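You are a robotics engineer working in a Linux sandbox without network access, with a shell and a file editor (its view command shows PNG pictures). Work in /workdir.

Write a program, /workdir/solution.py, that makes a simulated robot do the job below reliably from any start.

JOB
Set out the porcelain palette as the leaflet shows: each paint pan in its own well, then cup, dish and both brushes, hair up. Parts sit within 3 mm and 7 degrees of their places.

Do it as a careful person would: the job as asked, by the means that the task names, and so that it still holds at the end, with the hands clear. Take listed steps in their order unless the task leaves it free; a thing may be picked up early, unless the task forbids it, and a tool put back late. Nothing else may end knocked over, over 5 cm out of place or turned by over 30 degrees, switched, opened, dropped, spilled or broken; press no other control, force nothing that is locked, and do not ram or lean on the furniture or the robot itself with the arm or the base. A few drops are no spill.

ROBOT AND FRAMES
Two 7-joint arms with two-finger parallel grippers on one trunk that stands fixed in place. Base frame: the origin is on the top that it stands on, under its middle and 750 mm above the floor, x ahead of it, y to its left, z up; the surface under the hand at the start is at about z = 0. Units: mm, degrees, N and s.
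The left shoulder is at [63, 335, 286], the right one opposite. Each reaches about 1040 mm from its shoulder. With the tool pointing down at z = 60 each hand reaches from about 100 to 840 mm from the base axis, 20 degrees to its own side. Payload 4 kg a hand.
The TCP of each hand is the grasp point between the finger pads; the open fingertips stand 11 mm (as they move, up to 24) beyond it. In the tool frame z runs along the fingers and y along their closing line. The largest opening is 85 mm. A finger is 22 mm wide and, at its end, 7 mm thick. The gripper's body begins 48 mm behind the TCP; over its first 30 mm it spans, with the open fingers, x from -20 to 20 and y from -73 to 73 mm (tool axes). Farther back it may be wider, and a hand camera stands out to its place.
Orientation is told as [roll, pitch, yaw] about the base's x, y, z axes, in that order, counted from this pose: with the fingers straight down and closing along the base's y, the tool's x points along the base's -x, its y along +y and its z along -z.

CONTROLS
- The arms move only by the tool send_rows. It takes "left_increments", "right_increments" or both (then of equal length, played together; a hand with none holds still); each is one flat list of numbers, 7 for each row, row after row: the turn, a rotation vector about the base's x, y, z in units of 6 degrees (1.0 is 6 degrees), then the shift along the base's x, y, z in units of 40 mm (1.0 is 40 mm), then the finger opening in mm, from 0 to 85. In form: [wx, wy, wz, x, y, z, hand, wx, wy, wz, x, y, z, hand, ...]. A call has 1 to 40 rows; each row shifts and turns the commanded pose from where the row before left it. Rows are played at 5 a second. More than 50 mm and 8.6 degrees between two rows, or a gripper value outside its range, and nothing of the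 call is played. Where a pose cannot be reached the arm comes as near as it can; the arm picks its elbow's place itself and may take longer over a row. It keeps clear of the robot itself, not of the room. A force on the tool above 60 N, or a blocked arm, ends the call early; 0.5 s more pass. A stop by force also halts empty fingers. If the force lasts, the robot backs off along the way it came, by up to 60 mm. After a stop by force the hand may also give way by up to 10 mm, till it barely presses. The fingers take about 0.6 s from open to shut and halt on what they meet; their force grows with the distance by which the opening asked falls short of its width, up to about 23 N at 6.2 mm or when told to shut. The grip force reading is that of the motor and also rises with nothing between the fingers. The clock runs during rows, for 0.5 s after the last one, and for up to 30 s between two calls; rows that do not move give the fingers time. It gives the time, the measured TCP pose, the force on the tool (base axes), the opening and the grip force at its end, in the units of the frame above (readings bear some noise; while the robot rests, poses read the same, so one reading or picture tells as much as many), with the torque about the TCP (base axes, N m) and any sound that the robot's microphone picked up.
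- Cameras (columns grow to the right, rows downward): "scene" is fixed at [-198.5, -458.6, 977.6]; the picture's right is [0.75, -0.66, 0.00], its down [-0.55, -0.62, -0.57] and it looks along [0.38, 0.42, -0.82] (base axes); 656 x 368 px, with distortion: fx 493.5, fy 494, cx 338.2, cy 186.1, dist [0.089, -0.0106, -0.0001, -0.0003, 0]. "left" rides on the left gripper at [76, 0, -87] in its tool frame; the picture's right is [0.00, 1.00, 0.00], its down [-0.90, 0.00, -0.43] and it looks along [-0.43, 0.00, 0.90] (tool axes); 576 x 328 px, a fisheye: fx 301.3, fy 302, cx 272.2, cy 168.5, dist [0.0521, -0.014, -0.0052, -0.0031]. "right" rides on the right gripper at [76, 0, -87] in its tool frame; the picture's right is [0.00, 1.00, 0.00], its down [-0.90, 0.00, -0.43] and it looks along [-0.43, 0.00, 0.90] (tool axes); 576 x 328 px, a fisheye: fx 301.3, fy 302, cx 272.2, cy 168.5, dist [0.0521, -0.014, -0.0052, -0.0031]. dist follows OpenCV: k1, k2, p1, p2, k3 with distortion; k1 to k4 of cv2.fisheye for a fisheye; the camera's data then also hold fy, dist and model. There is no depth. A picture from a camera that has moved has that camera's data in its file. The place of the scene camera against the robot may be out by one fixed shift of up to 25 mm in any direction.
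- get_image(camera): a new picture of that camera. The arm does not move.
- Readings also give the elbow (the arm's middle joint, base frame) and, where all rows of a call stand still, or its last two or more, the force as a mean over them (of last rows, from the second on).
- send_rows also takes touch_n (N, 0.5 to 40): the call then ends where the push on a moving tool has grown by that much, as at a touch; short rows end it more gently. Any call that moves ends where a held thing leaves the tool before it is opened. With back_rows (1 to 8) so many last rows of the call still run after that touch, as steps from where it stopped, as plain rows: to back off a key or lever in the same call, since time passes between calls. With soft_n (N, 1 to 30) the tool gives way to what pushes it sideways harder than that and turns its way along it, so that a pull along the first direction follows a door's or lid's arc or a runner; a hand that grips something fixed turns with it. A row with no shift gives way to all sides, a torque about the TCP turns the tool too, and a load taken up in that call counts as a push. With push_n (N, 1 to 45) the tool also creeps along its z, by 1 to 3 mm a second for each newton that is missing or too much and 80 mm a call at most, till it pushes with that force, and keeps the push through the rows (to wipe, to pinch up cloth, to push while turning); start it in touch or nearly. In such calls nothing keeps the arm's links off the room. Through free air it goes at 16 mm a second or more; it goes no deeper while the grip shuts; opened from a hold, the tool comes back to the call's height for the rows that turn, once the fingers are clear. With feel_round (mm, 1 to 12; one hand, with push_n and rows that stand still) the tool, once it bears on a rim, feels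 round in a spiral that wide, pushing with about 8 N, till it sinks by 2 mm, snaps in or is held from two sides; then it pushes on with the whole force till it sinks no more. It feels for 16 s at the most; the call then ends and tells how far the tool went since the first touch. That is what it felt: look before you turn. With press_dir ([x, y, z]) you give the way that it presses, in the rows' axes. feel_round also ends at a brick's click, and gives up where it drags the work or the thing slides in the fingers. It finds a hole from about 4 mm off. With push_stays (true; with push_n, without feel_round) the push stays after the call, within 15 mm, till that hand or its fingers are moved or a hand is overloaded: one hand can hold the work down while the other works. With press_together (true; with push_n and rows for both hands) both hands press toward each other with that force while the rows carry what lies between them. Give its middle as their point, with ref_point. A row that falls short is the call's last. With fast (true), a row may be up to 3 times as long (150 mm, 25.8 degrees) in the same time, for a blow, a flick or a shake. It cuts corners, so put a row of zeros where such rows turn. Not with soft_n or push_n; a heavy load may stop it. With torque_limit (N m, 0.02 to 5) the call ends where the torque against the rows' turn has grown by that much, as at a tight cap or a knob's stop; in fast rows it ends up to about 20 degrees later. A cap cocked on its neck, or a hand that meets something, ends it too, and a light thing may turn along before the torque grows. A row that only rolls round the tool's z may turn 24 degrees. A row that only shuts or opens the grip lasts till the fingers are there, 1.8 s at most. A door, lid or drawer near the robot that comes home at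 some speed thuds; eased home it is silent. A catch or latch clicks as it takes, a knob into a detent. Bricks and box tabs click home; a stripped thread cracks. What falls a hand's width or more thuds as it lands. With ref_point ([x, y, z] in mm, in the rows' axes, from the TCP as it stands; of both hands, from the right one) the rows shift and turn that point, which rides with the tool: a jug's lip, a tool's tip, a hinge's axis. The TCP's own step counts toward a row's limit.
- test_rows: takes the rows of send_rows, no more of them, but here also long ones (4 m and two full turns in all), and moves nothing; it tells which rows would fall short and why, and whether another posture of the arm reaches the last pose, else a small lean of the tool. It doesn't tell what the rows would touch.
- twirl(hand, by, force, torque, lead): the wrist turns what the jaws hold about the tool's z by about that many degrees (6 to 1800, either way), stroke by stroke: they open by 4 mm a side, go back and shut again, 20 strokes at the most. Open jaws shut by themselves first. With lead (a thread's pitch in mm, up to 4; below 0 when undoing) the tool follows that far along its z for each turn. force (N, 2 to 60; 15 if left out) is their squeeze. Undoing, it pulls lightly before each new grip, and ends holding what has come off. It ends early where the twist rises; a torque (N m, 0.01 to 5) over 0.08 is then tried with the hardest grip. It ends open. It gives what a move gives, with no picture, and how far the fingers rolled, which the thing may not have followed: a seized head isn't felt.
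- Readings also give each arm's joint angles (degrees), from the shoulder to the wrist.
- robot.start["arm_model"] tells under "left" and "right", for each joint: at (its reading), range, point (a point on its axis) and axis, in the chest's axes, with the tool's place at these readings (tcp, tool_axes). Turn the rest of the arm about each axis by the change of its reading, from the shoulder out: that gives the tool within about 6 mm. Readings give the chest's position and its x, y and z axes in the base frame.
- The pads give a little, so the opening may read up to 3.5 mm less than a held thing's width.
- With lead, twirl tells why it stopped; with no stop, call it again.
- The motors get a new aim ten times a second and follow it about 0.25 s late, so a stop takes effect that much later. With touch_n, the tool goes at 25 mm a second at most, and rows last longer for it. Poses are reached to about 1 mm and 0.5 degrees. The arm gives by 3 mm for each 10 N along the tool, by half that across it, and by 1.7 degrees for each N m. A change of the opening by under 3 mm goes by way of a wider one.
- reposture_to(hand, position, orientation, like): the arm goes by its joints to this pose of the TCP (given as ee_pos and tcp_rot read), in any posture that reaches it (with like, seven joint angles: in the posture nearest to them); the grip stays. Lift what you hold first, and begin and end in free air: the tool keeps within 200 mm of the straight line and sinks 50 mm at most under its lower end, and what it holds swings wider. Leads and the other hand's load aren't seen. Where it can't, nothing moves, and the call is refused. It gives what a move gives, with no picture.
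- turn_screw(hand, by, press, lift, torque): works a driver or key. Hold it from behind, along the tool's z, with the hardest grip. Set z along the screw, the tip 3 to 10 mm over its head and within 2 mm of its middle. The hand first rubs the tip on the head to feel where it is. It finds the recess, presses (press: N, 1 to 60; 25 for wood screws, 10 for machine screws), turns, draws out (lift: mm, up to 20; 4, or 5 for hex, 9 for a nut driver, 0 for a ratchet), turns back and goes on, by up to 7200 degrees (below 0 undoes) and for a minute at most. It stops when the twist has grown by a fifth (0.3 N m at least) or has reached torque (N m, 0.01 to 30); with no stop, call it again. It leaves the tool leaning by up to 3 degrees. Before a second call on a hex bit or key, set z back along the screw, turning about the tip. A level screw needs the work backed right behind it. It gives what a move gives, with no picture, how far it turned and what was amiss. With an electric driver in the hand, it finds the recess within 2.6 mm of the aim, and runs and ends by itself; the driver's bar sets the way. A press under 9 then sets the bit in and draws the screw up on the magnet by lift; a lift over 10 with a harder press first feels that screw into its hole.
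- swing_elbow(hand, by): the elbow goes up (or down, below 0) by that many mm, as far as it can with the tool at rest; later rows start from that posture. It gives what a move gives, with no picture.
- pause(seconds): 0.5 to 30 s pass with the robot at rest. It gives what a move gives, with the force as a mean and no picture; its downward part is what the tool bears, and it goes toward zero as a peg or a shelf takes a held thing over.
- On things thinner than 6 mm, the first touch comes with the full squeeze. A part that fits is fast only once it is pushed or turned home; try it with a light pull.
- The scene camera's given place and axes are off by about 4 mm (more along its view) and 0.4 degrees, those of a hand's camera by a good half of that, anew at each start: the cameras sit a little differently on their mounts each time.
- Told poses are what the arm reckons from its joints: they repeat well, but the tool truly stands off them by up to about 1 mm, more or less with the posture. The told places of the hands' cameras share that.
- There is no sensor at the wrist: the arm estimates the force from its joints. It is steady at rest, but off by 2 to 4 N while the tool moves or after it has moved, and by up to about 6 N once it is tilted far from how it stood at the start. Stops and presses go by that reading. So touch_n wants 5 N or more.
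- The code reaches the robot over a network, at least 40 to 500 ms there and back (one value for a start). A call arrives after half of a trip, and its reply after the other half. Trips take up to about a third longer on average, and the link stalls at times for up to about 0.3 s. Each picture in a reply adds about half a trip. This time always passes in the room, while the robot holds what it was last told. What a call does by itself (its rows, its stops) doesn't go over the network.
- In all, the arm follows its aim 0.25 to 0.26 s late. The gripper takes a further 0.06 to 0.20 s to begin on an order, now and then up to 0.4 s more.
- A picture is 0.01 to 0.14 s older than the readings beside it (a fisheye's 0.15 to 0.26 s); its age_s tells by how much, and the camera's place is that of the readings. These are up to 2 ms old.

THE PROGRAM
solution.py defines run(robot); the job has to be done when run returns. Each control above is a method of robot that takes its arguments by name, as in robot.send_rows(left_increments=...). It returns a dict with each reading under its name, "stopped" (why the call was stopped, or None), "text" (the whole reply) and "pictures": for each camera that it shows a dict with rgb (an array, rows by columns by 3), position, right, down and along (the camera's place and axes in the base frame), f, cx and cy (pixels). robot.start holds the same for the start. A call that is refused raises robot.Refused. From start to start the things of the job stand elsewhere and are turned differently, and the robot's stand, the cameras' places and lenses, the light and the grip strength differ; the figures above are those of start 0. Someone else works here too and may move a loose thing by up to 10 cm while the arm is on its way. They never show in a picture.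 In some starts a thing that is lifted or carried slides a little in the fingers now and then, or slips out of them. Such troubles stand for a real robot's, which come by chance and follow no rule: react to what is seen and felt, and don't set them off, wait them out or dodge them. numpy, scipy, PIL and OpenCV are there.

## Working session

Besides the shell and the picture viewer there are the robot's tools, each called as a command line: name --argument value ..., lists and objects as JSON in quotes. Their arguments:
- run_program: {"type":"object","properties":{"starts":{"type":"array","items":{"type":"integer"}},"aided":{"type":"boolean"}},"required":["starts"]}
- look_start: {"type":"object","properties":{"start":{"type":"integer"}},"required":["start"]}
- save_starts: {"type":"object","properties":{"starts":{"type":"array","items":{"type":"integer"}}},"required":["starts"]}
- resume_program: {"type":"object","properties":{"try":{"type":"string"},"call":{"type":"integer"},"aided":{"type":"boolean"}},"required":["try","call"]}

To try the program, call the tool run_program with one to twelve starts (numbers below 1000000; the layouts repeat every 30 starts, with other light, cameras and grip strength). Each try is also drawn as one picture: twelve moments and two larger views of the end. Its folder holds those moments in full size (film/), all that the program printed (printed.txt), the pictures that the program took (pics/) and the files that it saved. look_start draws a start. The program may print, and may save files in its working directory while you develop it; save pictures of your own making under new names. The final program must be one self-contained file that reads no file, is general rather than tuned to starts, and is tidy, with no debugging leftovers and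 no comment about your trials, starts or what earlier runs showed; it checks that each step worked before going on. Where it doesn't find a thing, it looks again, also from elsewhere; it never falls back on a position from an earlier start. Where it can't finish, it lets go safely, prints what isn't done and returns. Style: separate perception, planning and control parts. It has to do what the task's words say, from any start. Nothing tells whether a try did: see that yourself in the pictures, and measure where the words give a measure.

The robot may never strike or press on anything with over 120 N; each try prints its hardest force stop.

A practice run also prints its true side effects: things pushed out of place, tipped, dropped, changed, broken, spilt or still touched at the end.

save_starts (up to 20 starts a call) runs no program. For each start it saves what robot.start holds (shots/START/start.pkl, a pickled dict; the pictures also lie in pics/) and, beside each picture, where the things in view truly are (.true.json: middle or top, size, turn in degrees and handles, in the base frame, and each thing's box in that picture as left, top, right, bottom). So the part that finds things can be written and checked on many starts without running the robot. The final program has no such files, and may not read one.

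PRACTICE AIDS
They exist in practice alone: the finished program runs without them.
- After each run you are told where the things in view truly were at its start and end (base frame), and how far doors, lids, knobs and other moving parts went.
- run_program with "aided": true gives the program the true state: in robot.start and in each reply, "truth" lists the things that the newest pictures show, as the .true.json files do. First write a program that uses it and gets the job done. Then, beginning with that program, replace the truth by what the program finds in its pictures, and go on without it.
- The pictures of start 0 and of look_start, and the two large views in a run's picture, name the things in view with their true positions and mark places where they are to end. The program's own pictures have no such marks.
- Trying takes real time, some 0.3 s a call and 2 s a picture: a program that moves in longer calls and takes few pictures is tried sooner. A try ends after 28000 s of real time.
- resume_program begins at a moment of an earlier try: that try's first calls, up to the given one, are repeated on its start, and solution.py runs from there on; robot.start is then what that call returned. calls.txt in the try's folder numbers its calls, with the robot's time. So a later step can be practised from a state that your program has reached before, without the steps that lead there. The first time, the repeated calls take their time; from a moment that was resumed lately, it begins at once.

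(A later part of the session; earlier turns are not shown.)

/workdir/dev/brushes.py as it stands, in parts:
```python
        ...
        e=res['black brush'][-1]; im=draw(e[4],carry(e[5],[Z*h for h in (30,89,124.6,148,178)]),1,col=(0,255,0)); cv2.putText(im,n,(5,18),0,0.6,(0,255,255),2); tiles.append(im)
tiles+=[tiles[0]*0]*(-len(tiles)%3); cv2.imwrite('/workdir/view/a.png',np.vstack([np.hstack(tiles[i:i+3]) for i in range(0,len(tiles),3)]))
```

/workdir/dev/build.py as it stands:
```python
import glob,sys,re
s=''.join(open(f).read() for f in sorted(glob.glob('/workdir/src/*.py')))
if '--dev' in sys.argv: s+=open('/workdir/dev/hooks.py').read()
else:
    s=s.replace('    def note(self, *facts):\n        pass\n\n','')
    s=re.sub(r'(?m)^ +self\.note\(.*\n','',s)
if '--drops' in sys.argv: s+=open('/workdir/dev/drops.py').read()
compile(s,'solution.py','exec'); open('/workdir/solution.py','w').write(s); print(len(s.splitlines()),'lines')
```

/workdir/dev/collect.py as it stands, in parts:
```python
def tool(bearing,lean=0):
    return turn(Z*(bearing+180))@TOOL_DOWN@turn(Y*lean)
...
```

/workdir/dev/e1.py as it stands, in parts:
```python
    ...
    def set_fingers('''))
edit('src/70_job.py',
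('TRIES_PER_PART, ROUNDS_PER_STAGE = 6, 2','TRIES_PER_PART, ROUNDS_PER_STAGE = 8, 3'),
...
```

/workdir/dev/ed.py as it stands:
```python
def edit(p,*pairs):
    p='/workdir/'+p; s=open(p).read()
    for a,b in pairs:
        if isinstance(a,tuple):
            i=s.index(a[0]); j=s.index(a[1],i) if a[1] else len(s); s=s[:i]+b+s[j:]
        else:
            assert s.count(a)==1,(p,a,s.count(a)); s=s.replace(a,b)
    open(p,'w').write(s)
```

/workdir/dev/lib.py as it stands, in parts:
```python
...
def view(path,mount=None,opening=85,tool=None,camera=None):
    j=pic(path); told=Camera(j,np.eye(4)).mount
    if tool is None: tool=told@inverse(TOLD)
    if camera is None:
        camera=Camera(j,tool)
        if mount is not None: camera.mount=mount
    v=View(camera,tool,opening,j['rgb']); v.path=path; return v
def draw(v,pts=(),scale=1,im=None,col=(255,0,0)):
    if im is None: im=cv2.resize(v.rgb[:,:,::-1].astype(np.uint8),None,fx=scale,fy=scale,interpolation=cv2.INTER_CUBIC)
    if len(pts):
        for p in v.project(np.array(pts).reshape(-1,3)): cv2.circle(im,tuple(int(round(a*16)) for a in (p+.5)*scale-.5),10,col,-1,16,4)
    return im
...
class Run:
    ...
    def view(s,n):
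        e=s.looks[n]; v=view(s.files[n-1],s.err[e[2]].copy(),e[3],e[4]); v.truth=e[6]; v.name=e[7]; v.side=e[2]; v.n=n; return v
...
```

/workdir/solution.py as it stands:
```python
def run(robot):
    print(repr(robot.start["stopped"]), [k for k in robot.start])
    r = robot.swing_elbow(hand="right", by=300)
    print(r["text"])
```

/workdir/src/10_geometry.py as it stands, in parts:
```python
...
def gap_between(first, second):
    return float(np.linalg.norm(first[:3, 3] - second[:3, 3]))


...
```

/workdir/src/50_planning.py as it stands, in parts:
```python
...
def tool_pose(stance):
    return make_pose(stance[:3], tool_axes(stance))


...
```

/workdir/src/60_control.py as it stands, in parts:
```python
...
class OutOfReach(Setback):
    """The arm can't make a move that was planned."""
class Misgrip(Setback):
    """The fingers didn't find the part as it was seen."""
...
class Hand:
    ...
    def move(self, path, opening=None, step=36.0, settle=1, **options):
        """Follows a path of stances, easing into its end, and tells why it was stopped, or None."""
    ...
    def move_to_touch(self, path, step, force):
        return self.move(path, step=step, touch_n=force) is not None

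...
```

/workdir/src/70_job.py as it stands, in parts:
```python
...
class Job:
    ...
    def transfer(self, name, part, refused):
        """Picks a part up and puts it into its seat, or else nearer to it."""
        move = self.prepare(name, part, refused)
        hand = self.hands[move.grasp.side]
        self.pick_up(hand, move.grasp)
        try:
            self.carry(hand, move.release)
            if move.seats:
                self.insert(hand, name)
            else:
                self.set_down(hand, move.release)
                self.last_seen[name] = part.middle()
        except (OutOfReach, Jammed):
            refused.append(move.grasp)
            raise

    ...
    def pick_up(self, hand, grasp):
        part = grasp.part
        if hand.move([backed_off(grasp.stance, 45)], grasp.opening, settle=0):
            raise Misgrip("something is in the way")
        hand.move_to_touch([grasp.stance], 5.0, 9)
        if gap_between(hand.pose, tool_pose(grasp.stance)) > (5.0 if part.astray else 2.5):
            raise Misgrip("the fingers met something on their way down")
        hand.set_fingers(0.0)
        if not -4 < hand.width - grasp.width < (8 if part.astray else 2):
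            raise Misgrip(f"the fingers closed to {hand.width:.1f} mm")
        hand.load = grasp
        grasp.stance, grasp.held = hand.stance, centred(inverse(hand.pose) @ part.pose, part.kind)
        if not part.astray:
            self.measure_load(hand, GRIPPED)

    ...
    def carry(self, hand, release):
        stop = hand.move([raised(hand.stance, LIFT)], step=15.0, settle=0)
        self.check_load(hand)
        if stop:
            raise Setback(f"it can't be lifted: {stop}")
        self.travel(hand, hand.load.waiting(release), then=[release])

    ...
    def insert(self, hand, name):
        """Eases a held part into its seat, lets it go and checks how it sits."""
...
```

```bash
cd /workdir && sed -n 1,330p src/50_planning.py
```

```text
# ----------------------------------------------------------------------------
# Planning
# ----------------------------------------------------------------------------
# The fingers always close along a level line, so five numbers, a stance, give the tool's pose:
# x, y and z of the TCP, the bearing of the camera's side, and the lean of the fingers toward it.

HOVER_DISTANCE = 70.0
LIFT = 52.0  # clears all that stands on the table
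WAITING_HEIGHTS = {PAN: LIFT, CUP: LIFT, DISH: 66.0, BRUSH: 54.0}
MARGIN, TIGHT_MARGIN = 8.0, 2.0
BRUSH_GRIP_AT = 65.0
GRIP_HEIGHTS = {PAN: 7.5, DISH: 9.0, CUP: 28.0}


def tool_axes(stances):
    bearing, lean = np.radians(np.asarray(stances, float)[..., 3:]).T
    ahead = np.stack([np.cos(bearing), np.sin(bearing), 0 * bearing], -1)
    cosine, sine = np.cos(lean)[..., None], np.sin(lean)[..., None]
    return np.stack([cosine * ahead + sine * Z, np.cross(ahead, Z), sine * ahead - cosine * Z], -1)


def tool_pose(stance):
    return make_pose(stance[:3], tool_axes(stance))


def stance_of(pose, side):
    """The stance nearest to a pose, its bearing within half a turn of the arm's own."""
    ahead = unit(np.cross(Z, pose[:3, 1]))
    outward = bearing_of(pose[:3, 3] - WRIST_TO_TCP * pose[:3, 2] - SHOULDERS[side])
    lean = math.degrees(math.atan2(pose[:3, 2] @ ahead, -pose[2, 2]))
    return np.array([*pose[:3, 3], outward + wrap(bearing_of(ahead) - outward), lean])


def raised(stance, height):
    return stance + np.array([0, 0, height, 0, 0])


def backed_off(stance, distance):
    return stance - np.r_[tool_axes(stance)[:, 2] * distance, 0, 0]


def stance_with_camera_over(point, height, bearing, lean):
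    """A stance from which the hand's camera, at a height over a point, has it in the middle of its picture."""
    axes = tool_axes([0, 0, 0, bearing, lean])
    sight = axes @ (-0.36, 0, 0.93)
    return np.r_[point + sight * height / sight[2] - axes @ (76, 0, -87), bearing, lean]


def parking_stance(side):
    return np.array([340.0, SIDES[side] * 320.0, 500.0, 0.0, 0.0])


def survey_stances(side):
    """Stances from which one hand's camera sees its half of the table."""
    mirror = (1, SIDES[side], 1, SIDES[side], 1)
    return np.array([(330, 325, 330, 10, 0), (500, 320, 330, 0, 0), (480, 60, 330, -20, 0),
                     (320, 100, 330, -40, 0), (330, 260, 330, 80, 0)], float) * mirror


def search_points(table, first):
    """Points to look at for a lost part: round a likely place, then all over the table."""
    (_, right), (far, left) = table
    points = [np.array([x, y, 0]) for x in np.arange(120, far - 80, 170) for y in np.arange(right + 120, left, 190)]
    if first is None:
        return sorted(points, key=lambda point: point[1])
    return [first * (1, 1, 0)] * 3 + sorted(points, key=lambda point: np.linalg.norm(point - first))


def in_steps(stances, length, angle):
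    """A path cut into steps of at most that length and angle, without its first stance."""
    steps = []
    for start, end in zip(stances, stances[1:]):
        change = end - start
        count = math.ceil(max(np.linalg.norm(change[:3]) / length, np.linalg.norm(change[3:]) / angle, 1e-6))
        steps += [start + change * step / count for step in range(1, count + 1)]
    return np.array(steps)


def arm_posture(side, stances):
    """The wrist, and the elbow when it stands upright, for each stance."""
    wrist = stances[:, :3] - WRIST_TO_TCP * tool_axes(stances)[:, :, 2]
    span = np.linalg.norm(wrist - SHOULDERS[side], axis=1, keepdims=True)
    toward = (wrist - SHOULDERS[side]) / span
    along = np.minimum((span ** 2 + UPPER_ARM ** 2 - FOREARM ** 2) / (2 * span), UPPER_ARM)
    upward = unit(Z - toward * toward[:, 2:])
    return wrist, SHOULDERS[side] + toward * along + upward * np.sqrt(UPPER_ARM ** 2 - along ** 2)


def strain(side, stances):
    """How near each stance takes the arm to its limits: 0 is at ease, over 1 is out of range."""
    stances = np.atleast_2d(stances)
    wrist, elbow = arm_posture(side, stances)
    _, closing, fingers = tool_axes(stances).transpose(2, 0, 1)
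    reach, forearm = wrist - SHOULDERS[side], unit(wrist - elbow)
    span = np.linalg.norm(reach, axis=1)
    outward = signed_angles(X, reach * (1, 1, 0), Z)
    hinge = unit(np.cross(forearm, fingers))
    bend = signed_angles(forearm, fingers, hinge)
    forearm_roll = signed_angles(unit(np.cross(Z, reach)), hinge, forearm)
    hand_roll = signed_angles(hinge, -closing, fingers)
    return np.max([0 * span, (320 - span) / 58, (span - 640) / 75, (bend - 92) / 20,
                   (np.abs(hand_roll) * np.minimum(bend / 25, 1) - 115) / 50,
                   (np.abs(wrap(forearm_roll + hand_roll)) - 90) / 55,
                   (np.abs(stances[:, 3] - outward) - 90) / 60, (np.abs(outward) - 90) / 30], 0)


def hand_balls(opening):
    """Balls (x, y, z, radius) that fill the hand and its camera up to the wrist, in the tool's frame."""
    tip, gap = fingertip(opening), opening / 2
    finger = [(x, gap + 3.5, tip - back, 3.5) for x in (-7.5, 0, 7.5) for back in (3.5, 11, 19)]
    finger += [(x, gap + out, tip - back, radius) for x in (-5, 5)
               for out, back, radius in ((6, 29, 9), (13, 45, 15), (19, 62, 20))]
    finger.append((0, 28 + gap / 3, -72, 28))
    body = [(0, 0, -85, 42), (0, 0, -125, 48), (45, 0, -112, 30), (80, 0, -97, 34), (42, 0, -165, 46)]
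    body += [(0, 0, -back, 52) for back in (170, 215, 260, WRIST_TO_TCP)]
    return np.array(finger + [(x, -y, z, radius) for x, y, z, radius in finger] + body)


def load_balls(kind, held):
    """Points all over a held thing, as balls without size."""
    x, y, z = kind.size
    spans = [np.linspace(low, high, math.ceil((high - low) / 20) + 1)
             for low, high in ((-x / 2, x / 2), (-y / 2, y / 2), (0, z))]
    points = carry(held, list(itertools.product(*spans)))
    return np.c_[points, np.zeros(len(points))]


@dataclass(eq=False)
class Grasp:
    """A hand on a part: its stance, the width between the pads, and the part's pose in the tool."""
    part: Part
    side: str
    stance: np.ndarray
    width: float
    held: np.ndarray
    cost: float
    opening: float

    @property
    def hover(self):
        return backed_off(self.stance, HOVER_DISTANCE)

    @property
    def balls(self):
        return np.r_[hand_balls(self.width), load_balls(self.part.kind, self.held)]

    def waiting(self, release):
        """The stance over a release at which the part is clear of the palette and is looked at."""
        pose = tool_pose(release) @ self.held
        above = raised(release, max(WAITING_HEIGHTS[self.part.kind] - pose[2, 3], 30))
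        return backed_off(above, 60) if self.part.kind is BRUSH and tilt_of(pose) < 25 else above

    def upright_lean(self):
        """The hand's lean at which the part stands upright."""
        return math.degrees(math.atan2(self.held[0, 2], -self.held[2, 2]))

    def righting(self):
        """The lean at which to let a fallen part go, and its cost; None if no lean helps.

        The part is to come to rest as it should, or else on a face a quarter turn nearer to that.
        """
        lean = self.stance[4]
        to_go, cost = wrap(self.upright_lean() - lean), self.cost
        if self.part.kind is BRUSH or abs(to_go) > 110:
            to_go -= math.copysign(90, to_go)
            cost += 3 * (self.width < max(self.part.kind.size[:2]))
        reached = float(np.clip(lean + to_go, -30, 50))
        short = abs(lean + to_go - reached)
        if short > 26 or abs(self.held[1, 2]) > 0.7:
            return None
        return reached, cost + (reached / 35) ** 2 + (short / 10) ** 2

    def is_like(self, other):
        return self.side == other.side and np.abs(self.stance - other.stance).max() < 6

    def tool_for_upright(self, goal, bearing):
        """The tool's pose, at a bearing, that stands the part upright at a goal."""
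        axes = tool_axes([0, 0, 0, bearing, self.upright_lean()])
        return make_pose(place_of(goal) - axes @ place_of(self.held), axes)

    def stance_for(self, goal, now):
        """The stance near the present one that puts the part at a goal."""
        kind = self.part.kind
        if kind is BRUSH and goal[2, 2] > 0.9:
            return stance_of(self.tool_for_upright(goal, now[3]), self.side)
        turns = {CUP: [yaw_of(inverse(goal) @ tool_pose(now) @ self.held)], BRUSH: [0]}.get(kind, kind.same_at)
        poses = [goal @ turn(Z * angle) @ inverse(self.held) for angle in turns]
        stance = min((stance_of(pose, self.side) for pose in poses), key=lambda stance: abs(stance[3] - now[3]))
        stance[:3] += place_of(goal) - place_of(tool_pose(stance) @ self.held)
        return stance


@dataclass
class Move:
    """A part's way from a grasp to a release, either in its seat or at a halt on the table."""
    grasp: Grasp
    release: np.ndarray
    course: list
    seats: bool


def centred(held, kind):
    """A part's pose in the tool once the closing fingers have centred and squared it."""
    across = held[1, :3] * (1, 1, 0) if kind in (BRUSH, CUP) else np.round(held[1, :3])
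    now = held[:3, :3] @ unit(across)
    grip = carry(held, Z * (BRUSH_GRIP_AT if kind is BRUSH else kind.size[2] / 2))
    square = turn(unit(np.cross(now, Y)) * angle_between(now, Y))
    return shift(grip[0], 0, grip[2]) @ square @ shift(*-grip) @ held


def grip_stance(point, corner_height, bearing, lean, width):
    """The stance that has the pads on a point, with their lowest corner at a height."""
    axes = tool_axes([0, 0, 0, bearing, lean])
    tip = np.r_[point[:2], corner_height + FINGER_WIDTH / 2 * abs(axes[2, 0])]
    tip += unit(np.cross(Z, axes[:, 1])) * np.clip(lean / 5, -6, 6)
    return np.r_[tip - axes[:, 2] * fingertip(width), bearing, lean]


def ways_to_grip(part, for_table):
    """Stances, widths and costs of the ways to grip a part, to seat it or to set it on the table."""
    if part.astray:
        yield from ways_to_grip_stray(part)
        return
    if part.kind is BRUSH:
        point, hair = carry(part.pose, Z * BRUSH_GRIP_AT), bearing_of(part.pose[:3, 2])
        corner = max(point[2] - (3.0 if for_table else 9.5), 1.2)
        leans = (30, 22, 38, 45) + ((12, 0) if for_table else ())
        for (bearing, sign), lean in itertools.product(((hair, -1), (hair + 180, 1)), leans):
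            yield (grip_stance(point, corner, bearing, sign * lean, BRUSH.size[0]), BRUSH.size[0],
                   abs(lean - 30) / 30 + (sign > 0))
        return
    corner = part.pose[2, 3] + (GRIP_HEIGHTS[part.kind] if not for_table or part.kind is CUP else 2.5)
    leans = (0, 10, -10, 20, -20) + ((25, -25, 30, -30, 35, -35, 40, -40, 50) if for_table else ())
    for quarter, lean in itertools.product(np.arange(0, 4, 1 / 3 if part.kind is CUP else 1), leans):
        width = part.kind.size[1 - int(quarter) % 2]
        stance = grip_stance(place_of(part.pose), corner, yaw_of(part.pose) + 90 * quarter, lean, width)
        yield stance, width, (lean / 15) ** 2 + 0.5 * (width > min(part.kind.size[:2]))


def ways_to_grip_stray(part):
    """The same for a part in any pose: the fingers close across walls that stand about plumb."""
    kind, axes = part.kind, part.pose[:3, :3].T
    points, heights, lines = [part.middle()], (-5.5, -0.5, 3.0), zip(axes, kind.size)
    if kind is CUP:
        lines = [(unit(np.cross(axes[2], Z + 0.1 * side)), kind.size[0]) for side in (X, Y, -X, -Y)]
    elif kind is BRUSH:
        points, heights = carry(part.pose, np.outer((85, 110, 60, 35, 15), Z)), (-5.5, -4.0, -2.5, -1.0)
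        lines = [(unit(np.cross(axes[2], Z)), kind.size[0])]
    for (line, width), point, sign, above in itertools.product(lines, points, (1, -1), heights):
        cost = 6 * abs(line[2]) + above / 6 + np.linalg.norm(point - part.middle()) / 50
        for lean in (0, 15, -15, 25, -25, -32, 40, 50) if abs(line[2]) < 0.45 else ():
            stance = grip_stance(point, point[2] + above, bearing_of(np.cross(Z, sign * line)), lean, width)
            yield stance, width, cost + (lean / 35) ** 2


class Planner:
    """Chooses grasps, releases and routes for one part among the present obstacles."""

    def __init__(self, world, part=None, margin=MARGIN):
        self.world, self.part = world, part
        boxes = world.obstacles(apart_from=part, margin=margin)
        self.middles = np.array([box.pose[:3, 3] for box in boxes])
        self.axes = np.array([box.pose[:3, :3] for box in boxes])
        self.halves = np.array([box.half for box in boxes])
        self.paddings = np.array([[box.padding] for box in boxes])

    def distances(self, points):
        """How far each point is from the nearest obstacle."""
        excess = np.abs((points.reshape(1, -1, 3) - self.middles[:, None]) @ self.axes) - self.halves[:, None]
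        return (np.linalg.norm(np.maximum(excess, 0), axis=2) - self.paddings).min(0).reshape(points.shape[:-1])

    def clearance(self, stances, balls):
        stances = np.atleast_2d(stances)
        points = stances[:, None, :3] + balls[:, :3] @ tool_axes(stances).transpose(0, 2, 1)
        return float((self.distances(points) - balls[:, 3]).min())

    def can_slide(self, side, stance, opening):
        """Whether the open hand can go to and from a stance along its fingers."""
        way = np.array([backed_off(stance, distance) for distance in (0, 8, 20, 40, HOVER_DISTANCE)])
        return strain(side, way).max() <= 1 and self.clearance(way, hand_balls(opening)) > 0.8

    def grasps(self, part, stances_now, for_table=False):
        """The grasps that the arms can make, the easiest first."""
        found = []
        for (stance, width, cost), side in itertools.product(ways_to_grip(part, for_table), SIDES):
            pose = tool_pose(stance)
            stance = stance_of(pose, side)
            effort = strain(side, stance)[0]
            if effort > 1:
                continue
            for narrowing, gap in enumerate((11, 7, 4.5)):
                if self.can_slide(side, stance, width + 2 * gap):
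                    change = np.abs(backed_off(stance, HOVER_DISTANCE) - stances_now[side])
                    cost += 1.5 * effort ** 2 + 0.4 * narrowing ** 2 + 0.6 * min(change.sum() / 60, 1)
                    found.append(Grasp(part, side, stance, width, inverse(pose) @ part.pose, cost, width + 2 * gap))
                    break
        return sorted(found, key=lambda grasp: grasp.cost)

    def releases(self, grasp, goal):
        """Costs and stances at which a grasp can let its part go at a goal, the easiest first."""
        kind = grasp.part.kind
        if kind is BRUSH and goal[2, 2] > 0.9:
            poses = [grasp.tool_for_upright(goal, bearing) for bearing in ANY_TURN]
        else:
            turns = (0,) if kind is BRUSH else kind.same_at
            poses = [goal @ turn(Z * angle) @ inverse(grasp.held) for angle in turns]
        stances = np.array([stance_of(pose, grasp.side) for pose in poses])
        efforts = strain(grasp.side, stances)
        costs = 1.5 * efforts ** 2 + np.abs(stances[:, 3] - grasp.stance[3]) / 200
        for index in np.argsort(costs):
            stance = stances[index]
            if (efforts[index] <= 1 and strain(grasp.side, grasp.waiting(stance))[0] <= 1
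                    and self.can_slide(grasp.side, stance, release_opening(grasp.width))):
                yield costs[index], stance

    def transfers(self, grasps, goal):
        """Pairs of a grasp and a release that take a part to a goal, the easiest first."""
        found = []
        for grasp in grasps:
            if len(found) >= 3 and grasp.cost > min(cost for cost, _, _ in found):
                break
            found += [(grasp.cost + cost, grasp, stance)
                      for cost, stance in itertools.islice(self.releases(grasp, goal), 2)]
        return [(grasp, stance) for _, grasp, stance in sorted(found, key=lambda entry: entry[0])]

    def next_move(self, seat, stances_now, refused):
        """The easiest move that seats the part, or else one to a halt on the table; or None."""
        def grasps(for_table):
            return [grasp for grasp in self.grasps(self.part, stances_now, for_table)
                    if not any(grasp.is_like(other) for other in refused)]
```

```bash
cd /workdir && python3 - <<'EOF'
import sys; sys.path.insert(0,'dev')
from ed import edit
edit('src/70_job.py',
('''        self.pick_up(hand, move.grasp)
        try:
            self.carry(hand, move.release)
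''','''        try:
            self.pick_up(hand, move.grasp)
            self.carry(hand, move.release)
'''),
('''        hand.move_to_touch([grasp.stance], 5.0, 9)
        if gap_between(hand.pose, tool_pose(grasp.stance)) > (5.0 if part.astray else 2.5):
            raise Misgrip("the fingers met something on their way down")
''','''        touched = hand.move_to_touch([grasp.stance], 5.0, 9)
        if gap_between(hand.pose, tool_pose(grasp.stance)) > (5.0 if part.astray else 2.5):
            raise Misgrip("the fingers met something") if touched else OutOfReach("the arm falls short of it")
'''))
EOF
python3 dev/build.py && python3 dev/lint.py; cd dev && cat > tmp.py <<'EOF'
from lib import *
fs=[f for f in sorted(glob.glob(f'/workdir/runs/034_start118/pics/*.png'),key=lambda f:int(f.split('/')[-1].split('_')[0])) if 'scene' not in f and '/000_' not in f]
tiles=[]
for f in fs[-18:]:
    v=view(f); im=draw(v); cv2.putText(im,f"{f.split('/')[-1]} {v.tool[:3,3].round()}",(5,18),0,0.6,(0,255,255),2); tiles.append(im)
cv2.imwrite('/workdir/view/a.png',cv2.resize(np.vstack([np.hstack(tiles[i:i+3]) for i in range(0,len(tiles),3)]),None,fx=0.8,fy=0.8,interpolation=cv2.INTER_AREA))
EOF
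python3 tmp.py
```

```text
2391 lines
undefined set()
```

View /workdir/view/a.png

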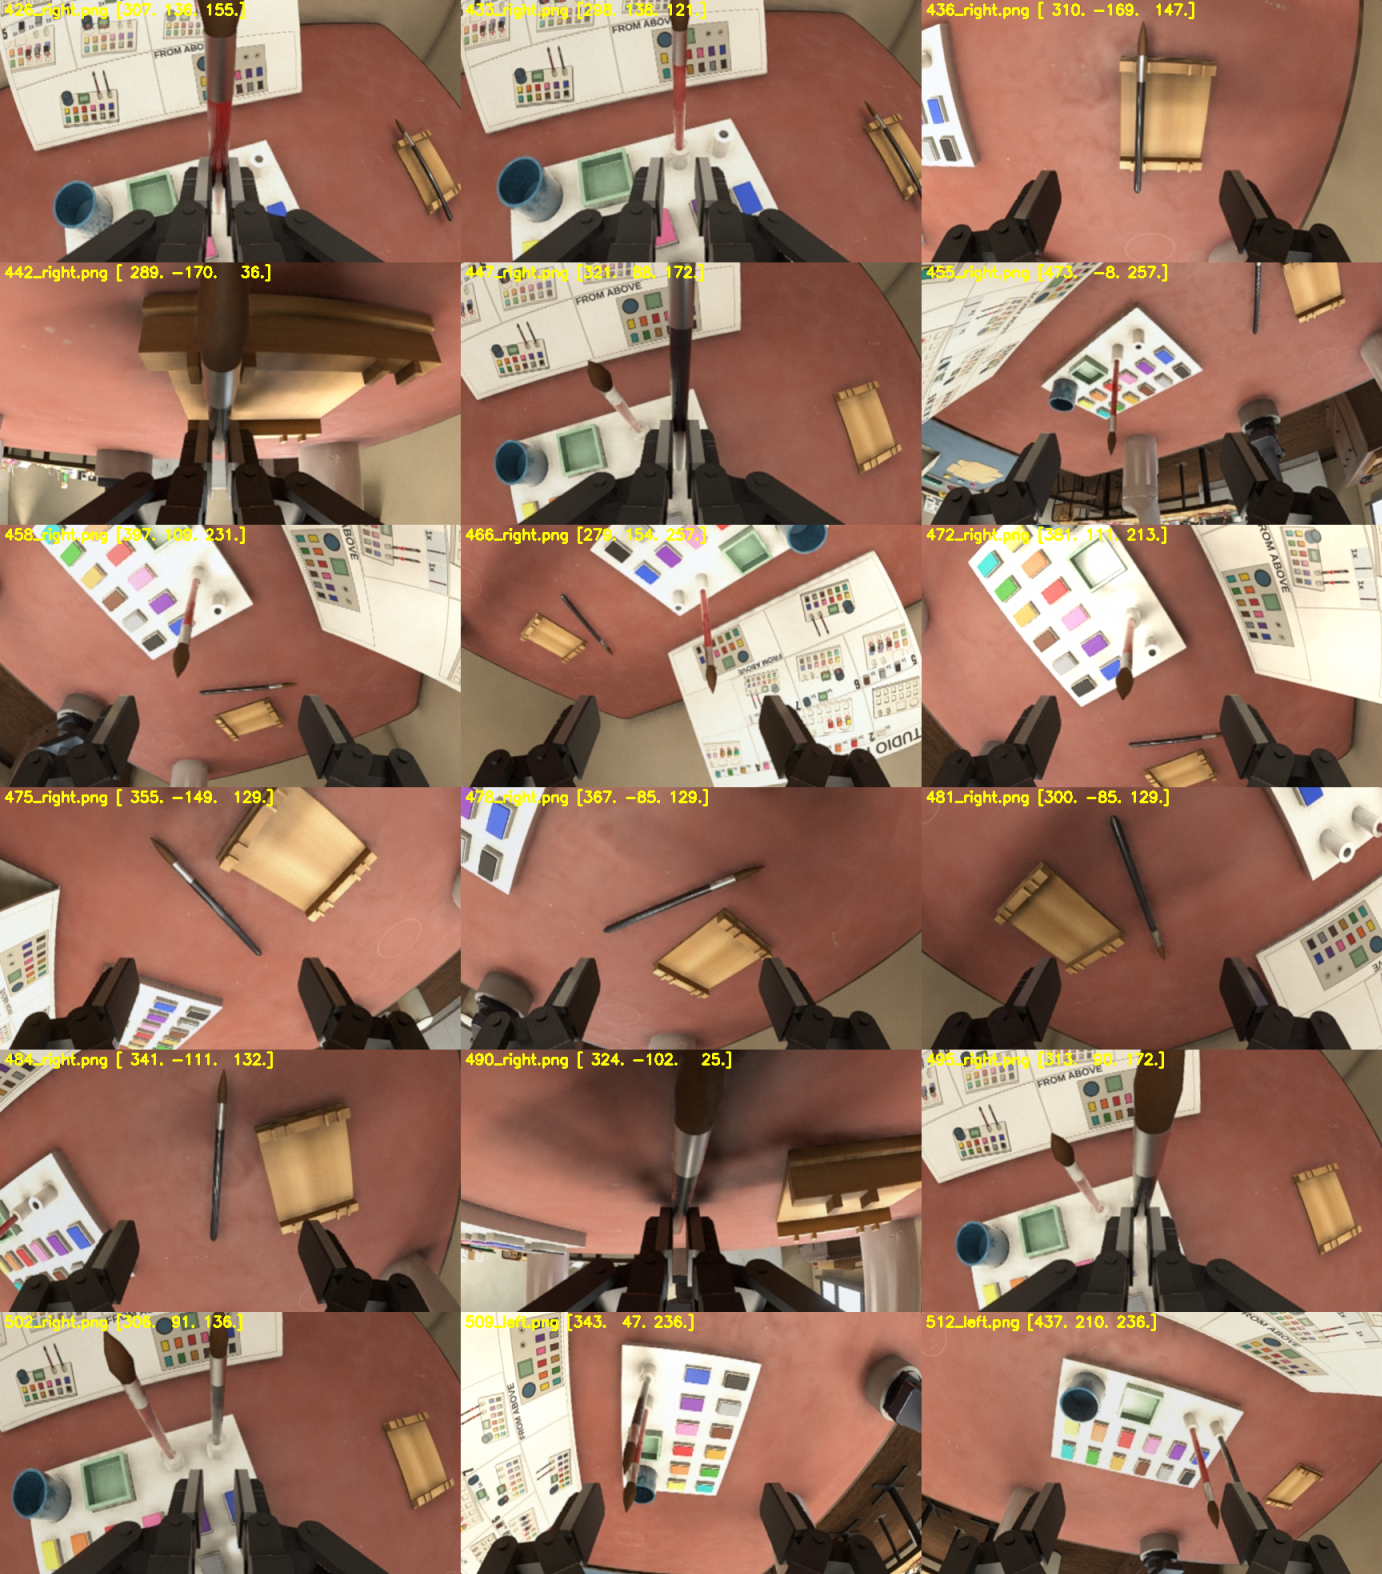

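```bash
cd /workdir && cp solution.py dev/frozen_v3.py && md5sum solution.py && grep -c "self.note" solution.py
```

```text
7088bf68bde931a542a066ec436e4a48  solution.py
0
```

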